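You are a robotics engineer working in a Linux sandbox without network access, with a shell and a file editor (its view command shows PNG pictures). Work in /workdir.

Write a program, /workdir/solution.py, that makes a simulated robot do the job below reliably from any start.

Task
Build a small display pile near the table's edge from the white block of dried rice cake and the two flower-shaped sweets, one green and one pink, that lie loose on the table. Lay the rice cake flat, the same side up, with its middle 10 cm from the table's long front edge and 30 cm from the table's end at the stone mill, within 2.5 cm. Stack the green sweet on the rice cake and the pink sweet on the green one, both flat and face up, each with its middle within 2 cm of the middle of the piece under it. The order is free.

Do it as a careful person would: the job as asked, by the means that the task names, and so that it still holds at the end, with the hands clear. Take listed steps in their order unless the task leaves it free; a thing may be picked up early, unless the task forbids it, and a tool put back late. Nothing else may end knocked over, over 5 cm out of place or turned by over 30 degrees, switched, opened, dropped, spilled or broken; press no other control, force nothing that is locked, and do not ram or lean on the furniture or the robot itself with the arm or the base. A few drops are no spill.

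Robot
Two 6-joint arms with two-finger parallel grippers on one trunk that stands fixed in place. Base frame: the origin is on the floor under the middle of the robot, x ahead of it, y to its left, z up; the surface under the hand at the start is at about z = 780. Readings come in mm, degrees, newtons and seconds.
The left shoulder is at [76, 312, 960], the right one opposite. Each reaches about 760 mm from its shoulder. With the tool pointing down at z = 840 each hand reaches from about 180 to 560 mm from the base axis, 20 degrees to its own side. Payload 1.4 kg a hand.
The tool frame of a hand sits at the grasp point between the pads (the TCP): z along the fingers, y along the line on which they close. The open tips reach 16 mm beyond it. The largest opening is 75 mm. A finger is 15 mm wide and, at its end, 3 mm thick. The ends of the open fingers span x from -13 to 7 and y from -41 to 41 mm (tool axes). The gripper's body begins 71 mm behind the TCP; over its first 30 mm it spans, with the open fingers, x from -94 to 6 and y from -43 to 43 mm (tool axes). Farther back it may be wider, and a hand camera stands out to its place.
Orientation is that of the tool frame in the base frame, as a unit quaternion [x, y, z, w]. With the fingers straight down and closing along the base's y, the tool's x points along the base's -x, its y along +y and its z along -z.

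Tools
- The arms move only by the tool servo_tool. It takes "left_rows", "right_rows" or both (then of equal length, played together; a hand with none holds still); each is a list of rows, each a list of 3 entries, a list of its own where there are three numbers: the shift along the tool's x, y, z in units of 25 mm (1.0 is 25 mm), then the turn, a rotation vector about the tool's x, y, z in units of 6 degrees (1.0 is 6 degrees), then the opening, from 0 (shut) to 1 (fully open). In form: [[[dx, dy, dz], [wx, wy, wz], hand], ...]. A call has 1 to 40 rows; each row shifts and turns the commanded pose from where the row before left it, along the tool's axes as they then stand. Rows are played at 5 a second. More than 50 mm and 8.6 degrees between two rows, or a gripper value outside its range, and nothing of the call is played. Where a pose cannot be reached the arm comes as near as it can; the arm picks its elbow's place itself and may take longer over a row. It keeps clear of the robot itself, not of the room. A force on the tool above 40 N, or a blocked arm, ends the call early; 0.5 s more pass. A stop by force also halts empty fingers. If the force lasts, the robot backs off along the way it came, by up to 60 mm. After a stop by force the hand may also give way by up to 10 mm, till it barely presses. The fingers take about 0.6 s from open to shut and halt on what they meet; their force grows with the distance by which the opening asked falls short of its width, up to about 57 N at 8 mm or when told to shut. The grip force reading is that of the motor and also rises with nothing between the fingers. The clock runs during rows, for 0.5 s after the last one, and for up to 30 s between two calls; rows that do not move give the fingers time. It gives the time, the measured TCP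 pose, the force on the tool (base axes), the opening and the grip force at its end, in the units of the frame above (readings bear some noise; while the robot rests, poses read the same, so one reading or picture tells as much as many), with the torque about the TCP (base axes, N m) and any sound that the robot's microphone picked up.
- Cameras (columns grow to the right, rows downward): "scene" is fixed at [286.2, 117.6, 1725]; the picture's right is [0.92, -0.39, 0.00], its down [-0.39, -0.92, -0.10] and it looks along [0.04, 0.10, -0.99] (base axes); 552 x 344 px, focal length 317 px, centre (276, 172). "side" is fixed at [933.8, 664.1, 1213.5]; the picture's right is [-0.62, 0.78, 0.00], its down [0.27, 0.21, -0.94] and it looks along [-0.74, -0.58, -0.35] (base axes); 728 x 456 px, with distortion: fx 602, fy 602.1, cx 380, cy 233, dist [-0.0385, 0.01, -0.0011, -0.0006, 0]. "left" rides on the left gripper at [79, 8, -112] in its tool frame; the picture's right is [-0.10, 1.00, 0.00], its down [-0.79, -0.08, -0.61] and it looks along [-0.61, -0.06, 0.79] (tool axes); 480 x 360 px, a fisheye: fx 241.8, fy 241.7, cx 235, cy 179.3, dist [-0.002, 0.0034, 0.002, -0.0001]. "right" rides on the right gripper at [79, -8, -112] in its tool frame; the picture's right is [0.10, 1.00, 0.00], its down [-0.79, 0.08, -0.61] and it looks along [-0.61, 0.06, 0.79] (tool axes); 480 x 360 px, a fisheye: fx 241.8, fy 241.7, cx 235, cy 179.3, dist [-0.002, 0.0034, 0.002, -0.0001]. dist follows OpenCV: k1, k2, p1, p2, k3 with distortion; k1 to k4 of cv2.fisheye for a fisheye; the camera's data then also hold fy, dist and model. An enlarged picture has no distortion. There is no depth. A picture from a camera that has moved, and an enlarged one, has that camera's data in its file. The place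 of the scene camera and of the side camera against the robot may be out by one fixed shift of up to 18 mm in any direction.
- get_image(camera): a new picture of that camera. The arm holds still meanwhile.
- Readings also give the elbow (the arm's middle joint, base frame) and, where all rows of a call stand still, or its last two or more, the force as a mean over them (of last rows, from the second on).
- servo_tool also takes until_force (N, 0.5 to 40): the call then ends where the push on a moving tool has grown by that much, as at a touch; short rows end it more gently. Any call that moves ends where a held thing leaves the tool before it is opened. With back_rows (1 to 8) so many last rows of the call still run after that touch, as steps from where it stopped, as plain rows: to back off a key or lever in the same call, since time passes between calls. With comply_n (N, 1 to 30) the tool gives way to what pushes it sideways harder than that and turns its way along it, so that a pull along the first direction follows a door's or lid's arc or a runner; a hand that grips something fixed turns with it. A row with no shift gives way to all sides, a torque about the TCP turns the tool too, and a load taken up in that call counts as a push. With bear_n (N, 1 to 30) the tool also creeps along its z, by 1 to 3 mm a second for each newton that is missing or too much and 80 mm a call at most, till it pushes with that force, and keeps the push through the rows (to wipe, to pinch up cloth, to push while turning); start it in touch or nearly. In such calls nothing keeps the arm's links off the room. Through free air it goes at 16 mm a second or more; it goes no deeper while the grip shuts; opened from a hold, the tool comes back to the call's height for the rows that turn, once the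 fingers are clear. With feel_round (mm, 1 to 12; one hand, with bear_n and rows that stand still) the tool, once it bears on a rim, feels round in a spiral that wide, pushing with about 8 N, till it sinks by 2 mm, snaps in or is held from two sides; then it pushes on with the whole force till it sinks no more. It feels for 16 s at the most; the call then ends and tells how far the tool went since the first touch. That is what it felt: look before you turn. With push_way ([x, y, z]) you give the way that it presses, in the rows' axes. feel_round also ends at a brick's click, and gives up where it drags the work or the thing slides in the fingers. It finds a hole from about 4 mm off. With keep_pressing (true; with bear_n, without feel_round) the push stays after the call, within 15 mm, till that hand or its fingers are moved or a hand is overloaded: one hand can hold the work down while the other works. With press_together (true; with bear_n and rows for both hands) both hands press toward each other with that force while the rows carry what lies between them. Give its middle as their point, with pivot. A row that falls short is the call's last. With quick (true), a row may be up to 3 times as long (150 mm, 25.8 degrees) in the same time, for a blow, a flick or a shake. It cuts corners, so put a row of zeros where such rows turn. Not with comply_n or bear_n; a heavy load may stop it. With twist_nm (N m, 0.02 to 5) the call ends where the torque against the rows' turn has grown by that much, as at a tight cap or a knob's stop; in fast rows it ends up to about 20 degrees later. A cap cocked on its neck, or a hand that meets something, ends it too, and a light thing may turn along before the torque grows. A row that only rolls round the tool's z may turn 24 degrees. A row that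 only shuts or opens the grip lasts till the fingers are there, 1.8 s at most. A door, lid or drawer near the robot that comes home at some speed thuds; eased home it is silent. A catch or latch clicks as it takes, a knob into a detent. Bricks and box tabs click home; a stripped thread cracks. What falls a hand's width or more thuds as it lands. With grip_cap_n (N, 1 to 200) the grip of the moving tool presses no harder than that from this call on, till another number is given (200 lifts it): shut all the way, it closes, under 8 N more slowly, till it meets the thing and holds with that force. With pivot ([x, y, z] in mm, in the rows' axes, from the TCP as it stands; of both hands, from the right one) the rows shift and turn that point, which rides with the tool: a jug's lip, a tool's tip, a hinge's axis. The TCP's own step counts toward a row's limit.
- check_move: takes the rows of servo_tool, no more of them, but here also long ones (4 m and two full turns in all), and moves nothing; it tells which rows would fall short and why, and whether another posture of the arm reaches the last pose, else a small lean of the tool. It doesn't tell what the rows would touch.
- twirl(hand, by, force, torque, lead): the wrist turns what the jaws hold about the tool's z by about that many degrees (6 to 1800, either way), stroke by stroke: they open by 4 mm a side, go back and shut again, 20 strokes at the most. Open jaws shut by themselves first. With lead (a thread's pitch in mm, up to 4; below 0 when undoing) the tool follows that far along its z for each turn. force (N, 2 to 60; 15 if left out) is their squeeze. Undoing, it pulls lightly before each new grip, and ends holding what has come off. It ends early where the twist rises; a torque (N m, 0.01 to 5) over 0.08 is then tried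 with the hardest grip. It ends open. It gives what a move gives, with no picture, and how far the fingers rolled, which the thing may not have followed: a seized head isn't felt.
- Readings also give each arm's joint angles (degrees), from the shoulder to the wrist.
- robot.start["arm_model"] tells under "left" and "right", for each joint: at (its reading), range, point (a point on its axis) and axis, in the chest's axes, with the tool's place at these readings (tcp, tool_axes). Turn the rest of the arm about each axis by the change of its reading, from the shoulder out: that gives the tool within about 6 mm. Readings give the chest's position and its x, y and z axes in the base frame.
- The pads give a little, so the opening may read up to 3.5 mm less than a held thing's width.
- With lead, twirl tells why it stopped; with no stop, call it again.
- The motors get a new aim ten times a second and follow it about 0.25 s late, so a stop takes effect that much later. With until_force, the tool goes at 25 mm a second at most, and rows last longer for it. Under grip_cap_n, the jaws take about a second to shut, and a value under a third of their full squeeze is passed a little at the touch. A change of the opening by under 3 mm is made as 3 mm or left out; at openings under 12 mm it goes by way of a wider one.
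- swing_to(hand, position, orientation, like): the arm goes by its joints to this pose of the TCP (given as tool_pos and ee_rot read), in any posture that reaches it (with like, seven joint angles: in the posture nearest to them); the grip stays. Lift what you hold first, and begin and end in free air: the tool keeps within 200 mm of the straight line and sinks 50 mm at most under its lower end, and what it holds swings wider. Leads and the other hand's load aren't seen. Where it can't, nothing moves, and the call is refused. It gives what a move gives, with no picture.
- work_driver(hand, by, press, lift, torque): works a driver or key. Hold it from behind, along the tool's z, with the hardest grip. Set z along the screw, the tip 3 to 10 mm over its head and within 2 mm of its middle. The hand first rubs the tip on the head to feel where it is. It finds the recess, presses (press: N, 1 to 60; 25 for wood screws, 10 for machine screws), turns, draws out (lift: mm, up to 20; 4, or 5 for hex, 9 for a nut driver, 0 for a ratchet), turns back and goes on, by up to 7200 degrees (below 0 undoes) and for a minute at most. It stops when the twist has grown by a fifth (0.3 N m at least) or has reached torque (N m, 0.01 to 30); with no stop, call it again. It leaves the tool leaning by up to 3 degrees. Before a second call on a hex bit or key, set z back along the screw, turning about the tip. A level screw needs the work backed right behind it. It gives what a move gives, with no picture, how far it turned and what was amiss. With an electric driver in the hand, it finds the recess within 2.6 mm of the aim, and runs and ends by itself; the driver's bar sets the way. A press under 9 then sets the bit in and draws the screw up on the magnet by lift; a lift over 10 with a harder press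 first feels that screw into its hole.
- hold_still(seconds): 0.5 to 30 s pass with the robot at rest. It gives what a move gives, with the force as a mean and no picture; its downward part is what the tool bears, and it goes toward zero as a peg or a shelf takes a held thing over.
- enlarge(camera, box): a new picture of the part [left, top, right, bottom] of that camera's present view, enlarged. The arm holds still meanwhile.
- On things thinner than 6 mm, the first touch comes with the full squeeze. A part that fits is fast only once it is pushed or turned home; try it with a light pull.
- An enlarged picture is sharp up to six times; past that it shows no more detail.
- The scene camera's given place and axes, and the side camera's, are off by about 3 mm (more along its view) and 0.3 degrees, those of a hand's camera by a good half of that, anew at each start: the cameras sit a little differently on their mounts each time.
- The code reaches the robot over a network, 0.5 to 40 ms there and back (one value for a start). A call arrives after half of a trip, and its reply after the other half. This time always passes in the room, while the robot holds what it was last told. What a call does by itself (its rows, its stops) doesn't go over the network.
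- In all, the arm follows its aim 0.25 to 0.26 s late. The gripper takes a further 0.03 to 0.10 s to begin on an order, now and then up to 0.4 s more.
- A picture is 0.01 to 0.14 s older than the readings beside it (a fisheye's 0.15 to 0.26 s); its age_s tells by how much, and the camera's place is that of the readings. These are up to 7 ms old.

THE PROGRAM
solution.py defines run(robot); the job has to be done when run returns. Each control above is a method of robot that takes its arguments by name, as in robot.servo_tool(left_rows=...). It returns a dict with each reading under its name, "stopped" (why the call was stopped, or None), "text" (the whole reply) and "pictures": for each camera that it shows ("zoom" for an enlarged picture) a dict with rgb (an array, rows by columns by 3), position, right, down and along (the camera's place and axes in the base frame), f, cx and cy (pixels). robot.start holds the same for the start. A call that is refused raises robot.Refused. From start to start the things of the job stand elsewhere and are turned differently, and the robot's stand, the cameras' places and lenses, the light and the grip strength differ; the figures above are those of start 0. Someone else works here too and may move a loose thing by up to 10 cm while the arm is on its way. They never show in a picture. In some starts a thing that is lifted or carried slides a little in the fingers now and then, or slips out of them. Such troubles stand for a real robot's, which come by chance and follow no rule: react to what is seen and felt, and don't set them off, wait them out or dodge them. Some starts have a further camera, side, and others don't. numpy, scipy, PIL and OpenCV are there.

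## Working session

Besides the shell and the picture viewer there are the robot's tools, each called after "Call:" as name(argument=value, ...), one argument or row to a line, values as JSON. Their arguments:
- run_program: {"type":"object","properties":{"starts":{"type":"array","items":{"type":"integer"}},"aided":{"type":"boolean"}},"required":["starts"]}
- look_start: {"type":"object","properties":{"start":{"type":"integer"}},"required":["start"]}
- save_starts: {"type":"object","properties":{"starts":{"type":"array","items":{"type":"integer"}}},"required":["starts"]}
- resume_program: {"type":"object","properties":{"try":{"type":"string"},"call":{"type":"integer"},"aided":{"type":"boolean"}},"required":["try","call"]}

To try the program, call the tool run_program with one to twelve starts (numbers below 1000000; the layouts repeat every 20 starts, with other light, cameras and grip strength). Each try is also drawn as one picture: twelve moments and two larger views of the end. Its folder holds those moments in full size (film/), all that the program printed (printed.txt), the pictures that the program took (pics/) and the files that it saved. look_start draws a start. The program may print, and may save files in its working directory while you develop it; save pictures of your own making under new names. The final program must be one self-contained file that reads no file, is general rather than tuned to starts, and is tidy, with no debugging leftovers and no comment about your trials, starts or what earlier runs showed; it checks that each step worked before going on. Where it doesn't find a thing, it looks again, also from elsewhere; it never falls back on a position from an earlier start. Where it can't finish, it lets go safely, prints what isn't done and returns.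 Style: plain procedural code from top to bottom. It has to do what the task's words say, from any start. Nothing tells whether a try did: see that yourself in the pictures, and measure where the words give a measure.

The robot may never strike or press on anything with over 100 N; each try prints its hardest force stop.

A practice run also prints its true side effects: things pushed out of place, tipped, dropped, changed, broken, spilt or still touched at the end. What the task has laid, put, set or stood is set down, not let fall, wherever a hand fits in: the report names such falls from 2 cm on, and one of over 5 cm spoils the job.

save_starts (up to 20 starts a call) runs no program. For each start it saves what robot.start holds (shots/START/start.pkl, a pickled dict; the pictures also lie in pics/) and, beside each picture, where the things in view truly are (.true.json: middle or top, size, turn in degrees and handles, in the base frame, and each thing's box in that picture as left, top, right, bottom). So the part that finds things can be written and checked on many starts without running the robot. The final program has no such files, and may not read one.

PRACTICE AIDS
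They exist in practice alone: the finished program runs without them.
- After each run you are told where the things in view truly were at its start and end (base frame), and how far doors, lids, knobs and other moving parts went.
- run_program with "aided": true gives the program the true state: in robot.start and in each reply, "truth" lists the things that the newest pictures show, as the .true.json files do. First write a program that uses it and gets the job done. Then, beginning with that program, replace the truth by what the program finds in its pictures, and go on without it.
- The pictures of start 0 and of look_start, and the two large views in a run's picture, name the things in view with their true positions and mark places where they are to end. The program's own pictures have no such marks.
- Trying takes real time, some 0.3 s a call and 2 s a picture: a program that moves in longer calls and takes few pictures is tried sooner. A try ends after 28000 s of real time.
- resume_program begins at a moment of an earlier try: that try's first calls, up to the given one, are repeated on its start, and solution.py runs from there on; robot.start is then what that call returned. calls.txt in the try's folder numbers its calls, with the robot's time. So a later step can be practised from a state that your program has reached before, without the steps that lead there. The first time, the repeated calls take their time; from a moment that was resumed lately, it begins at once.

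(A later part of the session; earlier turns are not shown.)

```bash
cd /workdir && sed -n 420,900p dev/main.py
```

```text
def move(rig, hand, pinch, axes, opening, stride=35.0, rest=1, **options):
    """Go straight to a pose. The way is taken from the readings, so a repeat makes up for the arm's lag."""
    rows = rows_between(tool_pose(rig, hand), (pinch, axes), opening, stride, 7.0)
    rows += [[[0, 0, 0], [0, 0, 0], rows[-1][2]]] * rest
    rig["read"] = rig["robot"].servo_tool(**{hand + "_rows": rows}, **options)
    return not rig["read"]["stopped"] and norm(tool_pose(rig, hand)[0] - pinch) < 30


def set_fingers(rig, hand, opening, **options):
    move(rig, hand, *tool_pose(rig, hand), opening, rest=5, **options)


def rise_to(rig, hand, z, opening):
    """Go straight up till the pinch point is at a height."""
    for _ in range(3):
        pinch, axes = tool_pose(rig, hand)
        if pinch[2] > z - 4:
            break
        if not move(rig, hand, pinch + UP * (z - pinch[2]), axes, opening, stride=20.0):
            return False
    return True


def park(rig, hand):
    """Take an empty hand up and out of the scene camera's view."""
    opening = np.clip(rig["read"][hand + "_gripper_width"], 0, FULL_OPENING)
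    rise_to(rig, hand, TABLE_Z + 65, opening)
    pinch, axes = tool_pose(rig, hand)
    if pinch[2] < TABLE_Z + 130:
        outward = azimuth(rig, hand, pinch)
        move(rig, hand, *drawn_back(pinch, pointing(outward, np.degrees(np.arccos(-axes[2, 2]))), 85), opening)
    place = np.array([280.0, SIDE[hand] * 520.0, TABLE_Z + 210])
    move(rig, hand, place, pointing(SIDE[hand] * 45, 0), FULL_OPENING, stride=45.0, grip_cap_n=GRIP_N["cake"])


# Choosing a hand and a grasp

def azimuth(rig, hand, point):
    return heading(point - rig["robot"].start["arm_model"][hand]["point"][0])


def joint_margin(rig, hand, pinch, axes):
    """How far the joints stay from their stops and the elbow from stretched or folded; below 0 if out of reach."""
    start = rig["robot"].start
    model = {key: np.array(value, float) for key, value in start["arm_model"][hand].items()}
    target = pinch - axes @ PINCH - start["chest position"]
    angles = np.array([model["axis"][0, 2] * azimuth(rig, hand, pinch), 40, 0, 80, 50, 90, 0])
    for _ in range(12):
        spin, tool, joints = np.eye(3), np.zeros(3), []
        for point, axis, change in zip(model["point"], model["axis"], angles - model["at"]):
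            point, axis = spin @ point + tool, spin @ axis
            joints.append((point, axis))
            swing = turn(axis * change)
            spin, tool = swing @ spin, swing @ (tool - point) + point
        tool = spin @ model["tcp"] + tool
        miss = np.r_[target - tool, turn_of(axes @ model["tool_axes"] @ spin.T)]
        if norm(miss) < 2:
            margins = np.minimum(angles - model["range"][:, 0], model["range"][:, 1] - angles)
            return min(np.delete(margins, 2).min(), (angles[3] - 30) / 2, 158 - angles[3])
        points, ways = np.array(joints).swapaxes(0, 1)
        step = np.linalg.lstsq(np.hstack([np.radians(np.cross(ways, tool - points)), ways]).T, miss, rcond=None)[0]
        angles = angles + step / max(1, np.abs(step).max() / 25)
    return -1


def posture_cost(rig, hand, foot, yaw, tilt):
    """How awkward it is to work at a place with this hand, heading and tilt."""
    outward = azimuth(rig, hand, foot)
    margin = min(joint_margin(rig, hand, foot + spare, pointing(yaw, tilt)) for spare in (UP * 10, UP * 45 + unit(outward) * 18))
    return np.inf if margin < 0 else max(0, 14 - margin)**2 / 20 + ((yaw - outward) / 45)**2


def way_in(rig, plan, foot):
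    """The two poses by which a hand comes to look at a piece."""
    return [drawn_back(foot, pointing(azimuth(rig, plan["hand"], foot), plan["tilt"]), 135),
            drawn_back(foot, pointing(plan["yaw"], plan["tilt"]), 80)]


def clears_body(rig, plan, foot, target):
    """Whether the robot lets the arm work at both places, with some room to spare toward its body."""
    hand, tilt, spare = plan["hand"], plan["tilt"], np.array([-22.0, 0.0, 10.0])
    poses = [tool_pose(rig, hand), *way_in(rig, plan, foot),
             (foot + spare, pointing(plan["yaw"], tilt)), (target + spare, pointing(plan["place_yaw"], tilt))]
    rows = [row for start, end in zip(poses, poses[1:]) for row in rows_between(start, end, FULL_OPENING, 300, 60)]
    return not any("fall short" in key for key in rig["robot"].check_move(**{hand + "_rows": rows}))


def grip_width(piece, axes):
    if piece["name"] != "cake":
        return 2 * (PETAL_AT + PETAL_RADIUS) - 2
    return 2 * CAKE_HALF[np.abs(axes[:, 1] @ piece["axes"][:, :2]).argmax()]


def opening_for(width):
    return min(FULL_OPENING, width + 22)


def crowding_cost(view, piece, others, yaw):
    """How near the open fingers come to other things when they go down round a piece."""
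    width = grip_width(piece, pointing(yaw, 0))
    sideways = np.array([width / 2 + 7, opening_for(width) / 2 + 4])
    points = np.array([piece["foot"] + unit(yaw) * x + unit(yaw + 90) * y
                       for x in (-8, 0, 8) for y in np.r_[sideways, -sideways]])
    beside = [other for other in others if top_of(other)[2] > piece["foot"][2] + 4]
    gap = min((distance_to(other, points).min() for other in beside), default=np.inf)
    return max(0, 12 - gap)**2 / 4 + 6 * np.mean(~wood_at(view, points)[0]) * (not is_raised(piece))


def plan_carry(rig, view, piece, others, target):
    """The best hand, tilt and headings for taking a piece to a target, or None if no hand can."""
    plans = []
    grasp_step = 90.0 if piece["name"] == "cake" else 36.0
    for hand in SIDE:
        here, there = azimuth(rig, hand, piece["foot"]), azimuth(rig, hand, target)
        yaws = here + wrapped(heading(piece["axes"][:, 0]) + np.arange(0, 360, grasp_step) - here)
        for tilt in (5, 15, 22, 30, 38, 45):
            place_cost, place_yaw = min((posture_cost(rig, hand, target, yaw, tilt) + abs(yaw) / 90, yaw)
                                        for yaw in (there, there / 2, 0.0))
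            for yaw in yaws[np.abs(yaws - here) < 95] if place_cost < np.inf else ():
                failures = sum(1 + (tilt == old["tilt"]) + (abs(yaw - old["yaw"]) < 18)
                               for old in rig["failed"][piece["name"]] if old["hand"] == hand)
                cost = (place_cost + posture_cost(rig, hand, piece["foot"], yaw, tilt) + ((tilt - 15) / 8)**2 + failures
                        + crowding_cost(view, piece, others, yaw) + 4 * (grip_width(piece, pointing(yaw, 0)) > 50))
                plans.append({"cost": cost, "hand": hand, "tilt": tilt, "yaw": yaw, "place_yaw": place_yaw})
    for plan in sorted(plans, key=lambda plan: plan["cost"]):
        if plan["cost"] < np.inf and clears_body(rig, plan, piece["foot"], target):
            return plan
    return None


def free_spot(view, pieces, goal):
    """Bare table between the arms, away from the pieces and from the goal."""
    spots = plan_grid([goal[0] + 15, 0], 180, 15.0, TABLE_Z).reshape(-1, 3)
    spots = spots[np.abs(spots[:, 0] - goal[0] - 15) < 65]
    ring = np.vstack([unit(np.arange(0, 360, 30.0)) * radius for radius in (20, 45)])
    room = np.min([distance_to(piece, spots) for piece in pieces.values()] + [norm(spots - goal, axis=1) - 50], axis=0)
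    cost = (norm(spots[:, :2] - [370, 0], axis=1) + 8 * np.maximum(0, 60 - room)
            + 300 * np.mean(~wood_at(view, spots[:, None] + ring)[0], axis=1))
    return spots[cost.argmin()]


# Picking up and setting down

def grasp_pose(piece, tilt, near):
    """The pinch point and tool axes that grasp a piece, turned as little as possible from the axes near."""
    step = 90 if piece["name"] == "cake" else 36
    axes = max((piece["axes"] @ pointing(yaw, tilt) for yaw in range(0, 360, step)), key=lambda a: np.sum(a * near))
    up = piece["axes"][:, 2]
    return piece["foot"] + up * (TIP_GAP - up @ axes @ (TIP - PINCH)), axes


def reach_round(rig, plan, mapped, opening):
    """Bring the open fingers round a mapped piece. Gives the piece as the hand sees it, or None if that failed."""
    hand, name, tilt = plan["hand"], mapped["name"], plan["tilt"]
    for pinch, axes in way_in(rig, plan, mapped["foot"]):
        move(rig, hand, pinch, axes, opening, stride=40.0)
    piece = look_for(rig, hand, name, mapped["foot"], 55)
    if not piece:
        return None
    # The arm's frame and the map disagree a little; a greater difference means that the piece was moved.
    last_drift, rig["drift"][hand] = rig["drift"][hand], piece["foot"] - mapped["foot"]
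    if min(apart(rig["drift"][hand], last_drift), apart(piece["foot"], mapped["foot"])) > 35:
        return None
    pinch, axes = grasp_pose(piece, tilt, tool_pose(rig, hand)[1])
    forces = []
    for gap in (40, 16, 0, 0, 0, 0):
        aim = drawn_back(pinch + piece["axes"][:, 2] * min(gap, 16), axes, max(gap - 16, 0))
        if not move(rig, hand, *aim, opening, stride=12.0 if gap else 5.0):
            return None
        forces.append(rig["read"][hand + "_wrist_force"][2])
        piece = look_for(rig, hand, name, piece["foot"], 14, piece["axes"][:, 2], 4.0 if gap > 16 else FIXED)
        if not piece:
            return None
        pinch, axes = grasp_pose(piece, tilt, axes)
        miss = np.abs(pointing(0, tilt) @ axes.T @ (tool_pose(rig, hand)[0] - pinch))
        touching = gap == 0 and forces[-1] > max(forces[:2]) + 2.2
        if np.all(miss < ([7, 8, 5] if touching else [3.5, 4.5, 1.7])):
            break
    if touching:
        ease_off(rig, hand, piece["axes"][:, 2], opening)
    return piece if np.all(miss < [7, 8, 5]) else None


def holding(rig, hand, width):
    return 0.7 * width < rig["read"][hand + "_gripper_width"] < width + 5


def held_piece(rig, hand, view, grip):
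    """The piece in the fingers as a picture shows it; grip is that piece in the tool's frame and is updated."""
    pinch, axes = tool_pose(rig, hand)
    fits = [fit_piece(view, dict(grip, foot=pinch + axes @ (grip["foot"] + [slide, 0, 0]), axes=axes @ grip["axes"]), 8, 5)
            for slide in (0, -5, 5, -10, 10)]
    best = max(fits, key=lambda fit: fit["support"])
    if best["support"] > 0.5:
        grip.update(foot=(best["foot"] - pinch) @ axes, axes=axes.T @ best["axes"])
    return dict(best, foot=pinch + axes @ grip["foot"], axes=axes @ grip["axes"])


def lower(rig, hand, up, depth):
    """Go down in small steps by a depth, or till the held piece bears lightly on something. Tells if it does."""
    start, forces = tool_pose(rig, hand)[0], []
    for _ in range(int(depth) + 6):
        pinch, axes = tool_pose(rig, hand)
        remaining = depth - (start - pinch) @ up
        if remaining < 0.5 or not move(rig, hand, pinch - up * min(2.0, remaining + 0.5), axes, 0, rest=3):
            break
        forces.append(rig["read"][hand + "_wrist_force"][2])
        if forces[-1] > min(6.0, np.median(forces[:-2] or [2.0]) + 2.2):
            return True
    return False


def ease_off(rig, hand, up, opening):
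    """Lift the hand by a hair, so that its fingertips don't drag on what is under them."""
    start = tool_pose(rig, hand)[0]
    for _ in range(5):
        pinch, axes = tool_pose(rig, hand)
        if (pinch - start) @ up > 1.2:
            break
        move(rig, hand, pinch + up * 2.5, axes, opening, rest=2)


def bring_over(rig, plan, grip, width, seat, below):
    """Carry the held piece low over the table to just above a seat, found anew on the piece below if there is one.

    Gives the seat, the upward direction there and the gap that is left, or None if that failed.
    """
    hand = plan["hand"]
    pinch, axes = tool_pose(rig, hand)
    foot = pinch + axes @ grip["foot"]
    hover = max(seat[2] + (22 if below else 30), foot[2] + 18)
    if not rise_to(rig, hand, pinch[2] + hover - foot[2], 0) or not holding(rig, hand, width):
        return None
    axes = turn(UP * wrapped(plan["place_yaw"] - plan["yaw"])) @ axes
    up = axes @ grip["axes"][:, 2]
    if not move(rig, hand, np.r_[seat[:2], hover] - axes @ grip["foot"], axes, 0, stride=20.0):
        return None
    for look, gap in enumerate((14, 7, 7, 7) if below else (18,)):
        if not holding(rig, hand, width):
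            return None
        reach = 40 if below and look == 0 else 12
        view = enlarged_view(rig, hand, (seat + tool_pose(rig, hand)[0]) / 2, reach + 45)
        held = held_piece(rig, hand, view, grip)
        base = below and look < 2 and find_in(view, below, seat - up * HEIGHT[below], reach, up, FIXED if look else 4.0)
        seat = top_of(base) if base else seat
        if look == 0:
            if below and not base:
                return None
            up = base["axes"][:, 2] if base else up
            axes = turn(np.degrees(np.cross(held["axes"][:, 2], up))) @ tool_pose(rig, hand)[1]
        elif look > 1 and norm(np.cross(held["foot"] - seat, up)) < 4:
            break
        if not move(rig, hand, seat + up * gap - axes @ grip["foot"], axes, 0, stride=8.0):
            return None
    pinch, axes = tool_pose(rig, hand)
    return seat, up, (pinch + axes @ grip["foot"] - seat) @ up


def well_seated(rig, hand, name, seat, up, opening):
    """Lift the open hand off a piece and see whether that lies flat on its seat."""
    rise_to(rig, hand, seat[2] + 45, opening)
    piece = look_for(rig, hand, name, seat, 14)
    return bool(piece) and apart(piece["foot"], seat) < 12 and abs((piece["foot"] - seat) @ up) < 7 and (
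        piece["axes"][:, 2] @ up > np.cos(np.radians(8)))


def carry(rig, plan, mapped, target, below):
    """Take a piece to a mapped target and let go of it there; where that fails, put it back. Tells if it worked."""
    hand, name = plan["hand"], mapped["name"]
    width = grip_width(mapped, pointing(plan["yaw"], 0))
    opening = opening_for(width)
    piece = reach_round(rig, plan, mapped, opening)
    if not piece:
        return False
    set_fingers(rig, hand, 0, grip_cap_n=GRIP_N[name])
    if not holding(rig, hand, width):
        set_fingers(rig, hand, opening)
        return False
    rig["seated"].discard(name)
    rig["face_up"][name] = name == "cake" or piece["dotted"] or mapped["dotted"]
    pinch, axes = tool_pose(rig, hand)
    squeeze = np.diag([1, min(1, (rig["read"][hand + "_gripper_width"] + 1) / width), 1])
    grip = {"name": name, "foot": (piece["foot"] - pinch) @ axes * [1, 0, 1], "axes": squeeze @ axes.T @ piece["axes"]}
    over = bring_over(rig, plan, grip, width, target + rig["drift"][hand], below)
    if not holding(rig, hand, width):
        return False
    if over:
        seat, up, gap = over
        if lower(rig, hand, up, gap - RELEASE_GAP if below else gap + 25) and below:
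            ease_off(rig, hand, up, 0)
    else:
        rise_to(rig, hand, max(pinch[2] + 25, target[2] + 35), 0)
        move(rig, hand, np.r_[pinch[:2], tool_pose(rig, hand)[0][2]], axes, 0, stride=20.0)
        lower(rig, hand, UP, tool_pose(rig, hand)[0][2] - pinch[2] + 2)
    set_fingers(rig, hand, opening)
    if over and below and well_seated(rig, hand, name, seat, up, opening):
        rig["seated"].add(name)
    return bool(over)


# The job

def next_step(rig, pieces, goal):
    """The piece to move next, its target (None for any free spot) and the piece to set it on; None when all is done."""
    cake, green, pink = (pieces.get(name) for name in ("cake", "green", "pink"))
    stacked = [sweet for sweet in (pink, green) if sweet and is_raised(sweet)]
    cake_placed = apart(cake["foot"], goal) < (18 if stacked else min(16, 7 + 3 * rig["cake_moves"]))
    if stacked:
        top = stacked[0]
        sound = cake_placed and top["name"] in rig["seated"] and apart(top["foot"], cake["foot"]) < 12 + 5 * (top is pink)
        if top is pink:
            return None if sound and "green" in rig["seated"] else ("pink", None, None)
        if sound:
            return "pink", top_of(green), "green"
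        return ("green", top_of(cake), "cake") if cake_placed else ("green", None, None)
    if cake_placed:
        return "green", top_of(cake), "cake"
    for sweet in (pink, green):
        if sweet and apart(sweet["foot"], goal) < 75:
            return sweet["name"], None, None
    return "cake", goal, None


def take_step(rig, view, pieces, goal, name, target, below):
    """Move a piece to its target, by way of a free spot if no one hand reaches both places well."""
    piece, others = pieces[name], [other for key, other in pieces.items() if key != name]
    plan = None if target is None else plan_carry(rig, view, piece, others, target)
    if not plan or plan["cost"] > 14:
        spot = free_spot(view, pieces, goal)
        relay = plan_carry(rig, view, piece, others, spot)
        if relay and (not plan or relay["cost"] < plan["cost"] - 6 and apart(spot, piece["foot"]) > 110):
            plan, target, below = relay, spot, None
    if not plan:
        return False
    if carry(rig, plan, piece, target, below):
        rig["cake_moves"] += target is goal
    else:
        rig["failed"][name].append(plan)
    park(rig, plan["hand"])
    return True


def run(robot):
    rig = {"robot": robot, "read": robot.start, "seated": set(), "face_up": {}, "cake_moves": 0,
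           "drift": {hand: np.zeros(3) for hand in SIDE}, "failed": {name: [] for name in HEIGHT},
           "lenses": {camera: make_view(robot.start["pictures"][camera]) for camera in ("scene", *SIDE)}}
    for hand in SIDE:
        pinch, axes = tool_pose(rig, hand)
        lens = rig["lenses"][hand]
        lens["position"], lens["axes"] = (lens["position"] - pinch) @ axes, axes.T @ lens["axes"]
    for hand in SIDE:
        park(rig, hand)

    goal, setbacks = None, []
    for _ in range(24):
        if len(setbacks) == 3:
            break
        view, pieces = survey(rig)
        goal = find_goal(rig, view, pieces) if goal is None else goal
        if goal is None or "cake" not in pieces:
            setbacks.append("the table's edges weren't found" if goal is None else "the rice cake wasn't found")
            continue
        step = next_step(rig, pieces, goal)
        if step is None:
            turned = [name for name, face_up in rig["face_up"].items() if not face_up]
            print(f"The pile stands, but its {turned[0]} sweet lies face down." if turned else "The pile is built.")
            return
        name = step[0]
        piece = pieces.get(name) or search_by_hand(rig, name)
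        if not piece:
            setbacks.append(f"the {name} sweet wasn't found")
        elif not take_step(rig, view, dict(pieces, **{name: piece}), goal, *step):
            setbacks.append(f"no hand reaches the {name} piece")
    print("The pile isn't finished:", setbacks[-1] if setbacks else "the pieces didn't stay where they were put")
```

```bash
cd /workdir && cat dev/build.sh dev/wrap.py dev/p_edge.py dev/score.py dev/show.py dev/fits.py
```

```text
#!/bin/bash
cd /workdir; cat dev/main.py $1 dev/wrap.py > solution.py; python -m py_compile solution.py && wc -l dev/main.py


# ---- development logging ----
import pickle as _pk, traceback as _tb
_LOG = []; _PICS = []; _run = run; _print = print
np.set_printoptions(suppress=True, precision=1, linewidth=200)
def print(*a): _LOG.append(' '.join(str(x) for x in a))
def _short(x):
    if isinstance(x, dict):
        if 'foot' in x and 'name' in x:
            return f"{x['name']} {x['foot']} up{np.degrees(x['axes'][:2,2])} yaw{heading(x['axes'][:,0]):.0f} s{x.get('support',0):.2f} c{x.get('off_colour',0):.2f}"
        if 'cost' in x: return str({k: (round(float(v),1) if k != 'hand' else v) for k, v in x.items()})
        return '{..}'
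    if isinstance(x, (list, tuple)): return '[' + ', '.join(_short(y) for y in x) + ']'
    return str(x)
def _truth(r):
    return [(t['name'][:6], np.array(t['centre']), round(t.get('yaw', 0))) for t in r.get('truth', []) if 'cake' in t['name'] or 'sweet' in t['name']]
class _Robot:
    def __init__(s, r): s.r = r; s.start = r.start; s.Refused = r.Refused; s.n = 0; s.truth = None
    def __getattr__(s, k):
        def f(**a):
            out = getattr(s.r, k)(**a); s.n += 1
            if k == 'servo_tool':
                h = 'left' if 'left_rows' in a else 'right'
                print(f"#{s.n} t{out['time']} {h[0]} rows{len(a[h+'_rows'])} {np.array(out[h+'_tool_pos'])} F{out[h+'_wrist_force']} w{out[h+'_gripper_width']} g{out[h+'_grip_force']} j{np.round(out[h+'_joint angles']).astype(int).tolist()}", out['stopped'] or '', [l for l in out['text'].split('\n') if 'sound' in l or 'heard' in l or 'short' in l] or '')
            else:
                print(f'#{s.n} {k}', a, _truth(out) or ''); s.truth = out.get('truth')
                for p in out.get('pictures', {}).values(): p['n'] = s.n
            return out
        return f
def _logged(name):
    fn = globals()[name]
    def g(*a, **k):
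        out = fn(*a, **k)
        print('  >', name, _short(out))
        if name in ('find_in', 'held_piece'):
            v = a[0] if name == 'find_in' else a[2]
            _PICS.append(dict(fn=name, view={q: w for q, w in v.items() if q != 'tint'}, args=a[1:] if name == 'find_in' else a[3:], out=out))
        return out
    globals()[name] = g
for _n in ('find_in', 'held_piece', 'plan_carry', 'find_goal', 'end_by_hand', 'reach_round', 'bring_over', 'carry', 'free_spot', 'search_by_hand', 'next_step', 'well_seated', 'lower', 'ease_off'):
    if _n in globals(): _logged(_n)
def run(robot):
    try: _run(_Robot(robot))
    except Exception: print(_tb.format_exc()); _print('CRASH', _tb.format_exc()[-400:])
    open('dbg.txt', 'w').write('\n'.join(_LOG)); _pk.dump(_PICS, open('fits.pkl', 'wb'))
    _print(len(_LOG), 'lines;', _LOG[-1][:150])


_bring = bring_over
_todo = {'green', 'pink'}
def bring_over(rig, plan, grip, width, seat, below):
    out = _bring(rig, plan, grip, width, seat, below)
    if out and below and grip['name'] in _todo:
        _todo.discard(grip['name'])
        cake = _last['cake']; hand = plan['hand']
        k = int(rig['robot'].start['right_tool_pos'][0] * 10) % 4
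        way = cake['axes'][:, 1] * (24 if below == 'cake' else 17) * (1 if k % 2 else -1) if k < 2 else cake['axes'][:, 0] * (34 if below == 'cake' else 18) * (1 if k % 2 else -1)
        pinch, axes = tool_pose(rig, hand)
        move(rig, hand, pinch + way + UP * 12, axes, 0)
        set_fingers(rig, hand, 55)
        return None
    return out
_survey = survey
_last = {}
def survey(rig):
    view, pieces = _survey(rig); _last.update(pieces)
    return view, pieces
import sys,re,glob,numpy as np
for d in sorted(glob.glob(f'/workdir/runs/{sys.argv[1]}_start*'),key=lambda d:int(d.split('start')[1])):
    t=open(d+'/dbg.txt').read()
    L=t.split('\n')
    steps=[]
    for l in L:
        if '> next_step' in l: steps.append(l.split('next_step ')[1][:60].split(',')[0].strip('[')+('*' if 'None, None' in l and '[' not in l.split('next_step [')[-1] else ''))
        if '> plan_carry {' in l:
            m=re.search(r"cost': ([\d.]+), 'hand': '(\w).*'tilt': (\d+)",l);steps[-1]+=f':{m.group(2)}{m.group(3)}'
        if '> reach_round None' in l: steps[-1]+='!R'
        if '> bring_over None' in l: steps[-1]+='!B'
        if '> well_seated False' in l: steps[-1]+='!S'
        if '> carry False' in l: steps[-1]+='!'
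        if 'end_by_hand' in l: steps.append('EBH')
    flags=set(re.findall(r"heard: \w+|short by|Traceback",t))|set(m[:50] for m in re.findall(r"j\[[^\]]*\] ([a-z][^\[\n]*)",t))
    print(d.split('start')[1],' '.join(steps),flags or '')
import sys,re
t=open(f'/workdir/runs/{sys.argv[1]}/dbg.txt').read().split('\n')
a=int(sys.argv[2]) if len(sys.argv)>2 else 0; b=int(sys.argv[3]) if len(sys.argv)>3 else 9999
n=0;last=None
for l in t:
    m=re.match(r'#(\d+)',l)
    if m: n=int(m.group(1))
    if not a<=n<=b: continue
    if ' enlarge ' in l or ' get_image ' in l:
        cam=re.search(r"camera': '(\w)",l).group(1)
        tr=re.findall(r"\('(\w)[^']*', array\(\[([^\]]*)\]\), (-?\d+)\)",l)
        s=' '.join(f"{x}({re.sub(r'[ .]','',p)};{y})" for x,p,y in tr)
        l=f"#{n} pic {cam} "+(s if s!=last else '');last=s
    print(re.sub(r' +',' ',l).replace(', ',',')[:170])
import sys;sys.path.insert(0,'/workdir/dev')
from mont import *
from main import *
import pickle
def draw(view,piece,im,col=(0,255,255)):
    P,_=edges(piece['name'],(view['position']-piece['foot'])@piece['axes'])
    for u in project(view,piece['foot']+P@piece['axes'].T): cv2.circle(im,tuple(np.round((u-.5)*8).astype(int)),9,col,-1,cv2.LINE_AA,3)
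if __name__=='__main__':
    F=pickle.load(open(f'/workdir/runs/{sys.argv[1]}/fits.pkl','rb'))
    want=[int(x) for x in sys.argv[2].split(',')]
    ims=[]
    for n in want:
        E=[e for e in F if e['view']['n']==n]
        im=E[0]['view']['rgb'].copy()
        for e in E:
            if e['out']: draw(e['view'],e['out'],im,(0,255,255) if e['fn']=='find_in' else (0,0,255))
        ims.append(im)
    sz=int(sys.argv[3]) if len(sys.argv)>3 else 400
    mont(ims,'/workdir/pics/a.png',min(len(ims),1600//sz),(sz,sz),want)
```

```bash
cd /workdir && dev/build.sh && ls runs | tail -3
```

```text
795 dev/main.py
016_start61
016_start62
016_start65
```

Call:
run_program(
  starts=[476,256,696,13,16,18,25,28],
  aided=true,
)

```text
start 476: the program ran to its end; ended at 288 s after 244 calls; force stops 0; side effects: none; picture: runs/017_start476/film.png
truly, at the start (base frame, mm): dried rice cake middle [403.0, 211.0, 787.0], turned 133.0 degrees; table front strip top [460.0, 330.0, 780.0], turned -90.0 degrees; pressed sugar sweet middle [472.0, 80.0, 786.0], turned 56.0 degrees; pressed sugar sweet middle [415.0, 99.0, 786.0], turned -119.0 degrees; wooden paddle middle [625.0, 332.0, 784.0], turned -86.0 degrees; teaspoon middle [615.0, 130.0, 787.0], turned -84.0 degrees; tin lid middle [680.0, -120.0, 859.0], turned -98.0 degrees; kitchen timer dial middle [710.0, 240.0, 828.0], turned to 0.0 degrees (shut 0.0, open 355.0); soybean tin middle [680.0, -120.0, 822.0], turned -98.0 degrees; kitchen timer middle [710.0, 240.0, 797.0], turned -90.0 degrees; tin lid middle [705.0, 410.0, 859.0], turned -98.0 degrees
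truly, at the end (base frame, mm): dried rice cake middle [426.0, -106.0, 787.0], turned -168.0 degrees; table front strip top [460.0, 330.0, 780.0], turned -90.0 degrees; pressed sugar sweet middle [422.0, -108.0, 801.0], turned 14.0 degrees; pressed sugar sweet middle [425.0, -108.0, 814.0], turned -166.0 degrees
truly, parts that move: kitchen timer dial turns from 0 (shut) to 355 (open) degrees: 0 at the start, 0 to 0 on the way, 0 at the end; kitchen scale tare button slides from 0 (shut) to 2 (open) mm: -0 at the start, -0 to -0 on the way, -0 at the end; induction plate heat dial turns from 210 (shut) to 0 (open) degrees: 210 at the start, 210 to 210 on the way, 210 at the end
373 lines; The pile is built.

start 256: the program ran to its end; ended at 210 s after 186 calls; force stops 0; side effects: none; picture: runs/017_start256/film.png
truly, at the start (base frame, mm): dried rice cake middle [403.0, 211.0, 787.0], turned 133.0 degrees; table front strip top [460.0, 330.0, 780.0], turned -90.0 degrees; pressed sugar sweet middle [472.0, 80.0, 786.0], turned 56.0 degrees; pressed sugar sweet middle [415.0, 99.0, 786.0], turned -119.0 degrees; teaspoon middle [615.0, 130.0, 787.0], turned -84.0 degrees; wooden paddle middle [625.0, 332.0, 784.0], turned -86.0 degrees; tin lid middle [680.0, -120.0, 859.0], turned -98.0 degrees; soybean tin middle [680.0, -120.0, 822.0], turned -98.0 degrees; kitchen timer dial middle [710.0, 240.0, 828.0], turned to 0.0 degrees (shut 0.0, open 355.0)
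truly, at the end (base frame, mm): dried rice cake middle [430.0, -105.0, 787.0], turned -167.0 degrees; table front strip top [460.0, 330.0, 780.0], turned -90.0 degrees; pressed sugar sweet middle [432.0, -104.0, 801.0], turned 14.0 degrees; pressed sugar sweet middle [434.0, -103.0, 814.0], turned -168.0 degrees
truly, parts that move: kitchen timer dial turns from 0 (shut) to 355 (open) degrees: 0 at the start, 0 to 0 on the way, 0 at the end; kitchen scale tare button slides from 0 (shut) to 2 (open) mm: -0 at the start, -0 to -0 on the way, -0 at the end; induction plate heat dial turns from 210 (shut) to 0 (open) degrees: 210 at the start, 210 to 210 on the way, 210 at the end
278 lines; The pile is built.

start 696: the program ran to its end; ended at 210 s after 183 calls; force stops 0; side effects: none; picture: runs/017_start696/film.png
truly, at the start (base frame, mm): dried rice cake middle [403.0, 211.0, 787.0], turned 133.0 degrees; table front strip top [460.0, 330.0, 780.0], turned -90.0 degrees; pressed sugar sweet middle [472.0, 80.0, 786.0], turned 56.0 degrees; pressed sugar sweet middle [415.0, 99.0, 786.0], turned -119.0 degrees; teaspoon middle [615.0, 130.0, 787.0], turned -84.0 degrees; wooden paddle middle [625.0, 332.0, 784.0], turned -86.0 degrees; tin lid middle [680.0, -120.0, 859.0], turned -98.0 degrees; kitchen timer dial middle [710.0, 240.0, 828.0], turned to 0.0 degrees (shut 0.0, open 355.0); kitchen timer middle [710.0, 240.0, 797.0], turned -90.0 degrees; soybean tin middle [680.0, -120.0, 822.0], turned -98.0 degrees; tin lid middle [705.0, 410.0, 859.0], turned -98.0 degrees; tin lid middle [680.0, -330.0, 859.0], turned -98.0 degrees; matcha tin middle [705.0, 410.0, 822.0], turned -98.0 degrees
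truly, at the end (base frame, mm): dried rice cake middle [424.0, -101.0, 787.0], turned -167.0 degrees; table front strip top [460.0, 330.0, 780.0], turned -90.0 degrees; pressed sugar sweet middle [428.0, -99.0, 801.0], turned 50.0 degrees; pressed sugar sweet middle [426.0, -102.0, 814.0], turned -166.0 degrees
truly, parts that move: kitchen timer dial turns from 0 (shut) to 355 (open) degrees: 0 at the start, 0 to 0 on the way, 0 at the end; kitchen scale tare button slides from 0 (shut) to 2 (open) mm: -0 at the start, -0 to -0 on the way, -0 at the end; induction plate heat dial turns from 210 (shut) to 0 (open) degrees: 210 at the start, 210 to 210 on the way, 210 at the end
275 lines; The pile is built.

start 13: the program ran to its end; ended at 204 s after 179 calls; force stops 0; side effects: none; picture: runs/017_start13/film.png
truly, at the start (base frame, mm): dried rice cake middle [420.0, 22.0, 787.0], turned 16.0 degrees; table front strip top [410.0, 330.0, 780.0], turned -90.0 degrees; pressed sugar sweet middle [500.0, -92.0, 786.0], turned -4.0 degrees; pressed sugar sweet middle [334.0, -57.0, 786.0], turned 100.0 degrees; kitchen scale tare button middle [632.0, 511.0, 799.0], slid to -0.0 (shut 0.0, open 2.0); tin lid middle [655.0, 410.0, 859.0], turned -98.0 degrees; tin lid middle [630.0, -330.0, 859.0], turned -98.0 degrees; tin lid middle [630.0, -120.0, 859.0], turned -98.0 degrees; wooden paddle middle [575.0, 332.0, 784.0], turned -86.0 degrees; matcha tin middle [655.0, 410.0, 822.0], turned -98.0 degrees; soybean flour tin middle [630.0, -330.0, 822.0], turned -98.0 degrees; soybean tin middle [630.0, -120.0, 822.0], turned -98.0 degrees; kitchen scale middle [715.0, 570.0, 789.0], turned -87.0 degrees; kitchen timer dial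 middle [660.0, 240.0, 828.0], turned to 0.0 degrees (shut 0.0, open 355.0); kitchen timer middle [660.0, 240.0, 797.0], turned -90.0 degrees
truly, at the end (base frame, mm): dried rice cake middle [367.0, -124.0, 787.0], turned 14.0 degrees; table front strip top [410.0, 330.0, 780.0], turned -90.0 degrees; pressed sugar sweet middle [366.0, -125.0, 801.0], turned -22.0 degrees; pressed sugar sweet middle [367.0, -125.0, 814.0], turned 46.0 degrees; kitchen scale tare button middle [632.0, 511.0, 799.0], slid to -0.0 (shut 0.0, open 2.0); tin lid middle [655.0, 410.0, 859.0], turned -98.0 degrees; tin lid middle [630.0, -330.0, 859.0], turned -98.0 degrees; wooden paddle middle [575.0, 332.0, 784.0], turned -86.0 degrees; matcha tin middle [655.0, 410.0, 822.0], turned -98.0 degrees; soybean flour tin middle [630.0, -330.0, 822.0], turned -98.0 degrees
truly, parts that move: kitchen scale tare button slides from 0 (shut) to 2 (open) mm: -0 at the start, -0 to -0 on the way, -0 at the end; kitchen timer dial turns from 0 (shut) to 355 (open) degrees: 0 at the start, 0 to 0 on the way, 0 at the end; induction plate heat dial turns from 210 (shut) to 0 (open) degrees: 210 at the start, 210 to 210 on the way, 210 at the end
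271 lines; The pile is built.

start 16: the program ran to its end; ended at 241 s after 240 calls; force stops 0; side effects: sweet tipped; dried rice cake was let fall 3 cm into its place; picture: runs/017_start16/film.png
truly, at the start (base frame, mm): dried rice cake middle [403.0, 211.0, 787.0], turned 133.0 degrees; table front strip top [460.0, 330.0, 780.0], turned -90.0 degrees; pressed sugar sweet middle [472.0, 80.0, 786.0], turned 56.0 degrees; pressed sugar sweet middle [415.0, 99.0, 786.0], turned -119.0 degrees; teaspoon middle [615.0, 130.0, 787.0], turned -84.0 degrees; wooden paddle middle [625.0, 332.0, 784.0], turned -86.0 degrees; tin lid middle [680.0, -120.0, 859.0], turned -98.0 degrees; soybean tin middle [680.0, -120.0, 822.0], turned -98.0 degrees; kitchen timer dial middle [710.0, 240.0, 828.0], turned to 0.0 degrees (shut 0.0, open 355.0); kitchen timer middle [710.0, 240.0, 797.0], turned -90.0 degrees; tin lid middle [680.0, -330.0, 859.0], turned -98.0 degrees; tin lid middle [705.0, 410.0, 859.0], turned -98.0 degrees; soybean flour tin middle [680.0, -330.0, 822.0], turned -98.0 degrees; matcha tin middle [705.0, 410.0, 822.0], turned -98.0 degrees
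truly, at the end (base frame, mm): dried rice cake middle [422.0, -112.0, 787.0], turned 130.0 degrees; table front strip top [460.0, 330.0, 780.0], turned -90.0 degrees; pressed sugar sweet middle [422.0, -111.0, 801.0], turned 16.0 degrees; pressed sugar sweet middle [394.0, -46.0, 794.0], turned -85.0 degrees; kitchen scale tare button middle [682.0, 510.0, 799.0], slid to -0.0 (shut 0.0, open 2.0)
truly, parts that move: kitchen timer dial turns from 0 (shut) to 355 (open) degrees: 0 at the start, 0 to 0 on the way, 0 at the end; induction plate heat dial turns from 210 (shut) to 0 (open) degrees: 210 at the start, 210 to 210 on the way, 210 at the end; kitchen scale tare button slides from 0 (shut) to 2 (open) mm: -0 at the start, -0 to -0 on the way, -0 at the end
398 lines; The pile isn't finished: no hand reaches the pink piece

start 18: the program ran to its end; ended at 167 s after 148 calls; force stops 0; side effects: none; picture: runs/017_start18/film.png
truly, at the start (base frame, mm): dried rice cake middle [386.0, 186.0, 787.0], turned -26.0 degrees; table front strip top [410.0, 330.0, 780.0], turned -90.0 degrees; pressed sugar sweet middle [426.0, 95.0, 786.0], turned 137.0 degrees; pressed sugar sweet middle [301.0, 87.0, 786.0], turned -114.0 degrees; tin lid middle [630.0, -120.0, 859.0], turned -98.0 degrees; soybean tin middle [630.0, -120.0, 822.0], turned -98.0 degrees; teaspoon middle [565.0, 130.0, 787.0], turned -84.0 degrees; wooden paddle middle [575.0, 332.0, 784.0], turned -86.0 degrees; soybean flour tin middle [630.0, -330.0, 822.0], turned -98.0 degrees; kitchen timer dial middle [660.0, 240.0, 828.0], turned to 0.0 degrees (shut 0.0, open 355.0); kitchen timer middle [660.0, 240.0, 797.0], turned -90.0 degrees
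truly, at the end (base frame, mm): dried rice cake middle [359.0, -124.0, 787.0], turned -54.0 degrees; table front strip top [410.0, 330.0, 780.0], turned -90.0 degrees; pressed sugar sweet middle [359.0, -120.0, 801.0], turned 124.0 degrees; pressed sugar sweet middle [355.0, -125.0, 814.0], turned -163.0 degrees; tin lid middle [630.0, -330.0, 859.0], turned -98.0 degrees; wooden paddle middle [575.0, 332.0, 784.0], turned -86.0 degrees; soybean flour tin middle [630.0, -330.0, 822.0], turned -98.0 degrees
truly, parts that move: kitchen timer dial turns from 0 (shut) to 355 (open) degrees: 0 at the start, 0 to 0 on the way, 0 at the end; induction plate heat dial turns from 210 (shut) to 0 (open) degrees: 210 at the start, 210 to 210 on the way, 210 at the end
232 lines; The pile is built.

start 25: the program ran to its end; ended at 197 s after 170 calls; force stops 0; side effects: none; picture: runs/017_start25/film.png
truly, at the start (base frame, mm): dried rice cake middle [317.0, 81.0, 787.0], turned -128.0 degrees; table front strip top [360.0, 280.0, 780.0], turned -90.0 degrees; pressed sugar sweet middle [418.0, 31.0, 786.0], turned -58.0 degrees; pressed sugar sweet middle [387.0, -108.0, 786.0], turned 152.0 degrees; tin lid middle [580.0, -170.0, 859.0], turned -98.0 degrees; teaspoon middle [515.0, 80.0, 787.0], turned -84.0 degrees; soybean tin middle [580.0, -170.0, 822.0], turned -98.0 degrees; tin lid middle [580.0, -380.0, 859.0], turned -98.0 degrees; soybean flour tin middle [580.0, -380.0, 822.0], turned -98.0 degrees; wooden paddle middle [525.0, 282.0, 784.0], turned -86.0 degrees; kitchen timer dial middle [610.0, 190.0, 828.0], turned to 0.0 degrees (shut 0.0, open 355.0); kitchen timer middle [610.0, 190.0, 797.0], turned -90.0 degrees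; small dish middle [708.0, -280.0, 792.0], turned -90.0 degrees
truly, at the end (base frame, mm): dried rice cake middle [324.0, -167.0, 787.0], turned -166.0 degrees; table front strip top [360.0, 280.0, 780.0], turned -90.0 degrees; pressed sugar sweet middle [323.0, -169.0, 801.0], turned -94.0 degrees; pressed sugar sweet middle [323.0, -166.0, 814.0], turned 123.0 degrees; tin lid middle [580.0, -380.0, 859.0], turned -98.0 degrees; kitchen scale tare button middle [582.0, 460.0, 799.0], slid to -0.0 (shut 0.0, open 2.0); soybean flour tin middle [580.0, -380.0, 822.0], turned -98.0 degrees; tin lid middle [605.0, 360.0, 859.0], turned -98.0 degrees; matcha tin middle [605.0, 360.0, 822.0], turned -98.0 degrees; wooden paddle middle [525.0, 282.0, 784.0], turned -86.0 degrees; kitchen scale middle [665.0, 520.0, 789.0], turned -87.0 degrees
truly, parts that move: kitchen timer dial turns from 0 (shut) to 355 (open) degrees: 0 at the start, 0 to 0 on the way, 0 at the end; kitchen scale tare button slides from 0 (shut) to 2 (open) mm: -0 at the start, -0 to -0 on the way, -0 at the end
256 lines; The pile is built.

start 28: the program ran to its end; ended at 253 s after 215 calls; force stops 0; side effects: none; picture: runs/017_start28/film.png
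truly, at the start (base frame, mm): dried rice cake middle [293.0, 203.0, 787.0], turned -71.0 degrees; table front strip top [360.0, 380.0, 780.0], turned -90.0 degrees; pressed sugar sweet middle [427.0, 69.0, 786.0], turned 169.0 degrees; pressed sugar sweet middle [279.0, 2.0, 786.0], turned -119.0 degrees; teaspoon middle [515.0, 180.0, 787.0], turned -84.0 degrees; tin lid middle [580.0, -70.0, 859.0], turned -98.0 degrees; wooden paddle middle [525.0, 382.0, 784.0], turned -86.0 degrees; kitchen timer dial middle [610.0, 290.0, 828.0], turned to 0.0 degrees (shut 0.0, open 355.0); soybean tin middle [580.0, -70.0, 822.0], turned -98.0 degrees; kitchen timer middle [610.0, 290.0, 797.0], turned -90.0 degrees; tin lid middle [580.0, -280.0, 859.0], turned -98.0 degrees; soybean flour tin middle [580.0, -280.0, 822.0], turned -98.0 degrees; induction plate heat dial middle [689.0, 140.0, 817.0], turned to 210.0 degrees (shut 210.0, open 0.0); tin lid middle [605.0, 460.0, 859.0], turned -98.0 degrees; matcha tin middle [605.0, 460.0, 822.0], turned -98.0 degrees; small dish middle [708.0, -180.0, 792.0], turned -90.0 degrees
truly, at the end (base frame, mm): dried rice cake middle [316.0, -65.0, 787.0], turned -58.0 degrees; table front strip top [360.0, 380.0, 780.0], turned -90.0 degrees; pressed sugar sweet middle [318.0, -60.0, 801.0], turned -160.0 degrees; pressed sugar sweet middle [321.0, -57.0, 814.0], turned -159.0 degrees; tin lid middle [605.0, 460.0, 859.0], turned -98.0 degrees; kitchen scale tare button middle [582.0, 560.0, 799.0], slid to -0.0 (shut 0.0, open 2.0); wooden paddle middle [525.0, 382.0, 784.0], turned -86.0 degrees; matcha tin middle [605.0, 460.0, 822.0], turned -98.0 degrees; tin lid middle [580.0, -280.0, 859.0], turned -98.0 degrees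; soybean flour tin middle [580.0, -280.0, 822.0], turned -98.0 degrees
truly, parts that move: kitchen timer dial turns from 0 (shut) to 355 (open) degrees: 0 at the start, 0 to 0 on the way, 0 at the end; induction plate heat dial turns from 210 (shut) to 0 (open) degrees: 210 at the start, 210 to 210 on the way, 210 at the end; kitchen scale tare button slides from 0 (shut) to 2 (open) mm: -0 at the start, -0 to -0 on the way, -0 at the end
320 lines; The pile is built.
```

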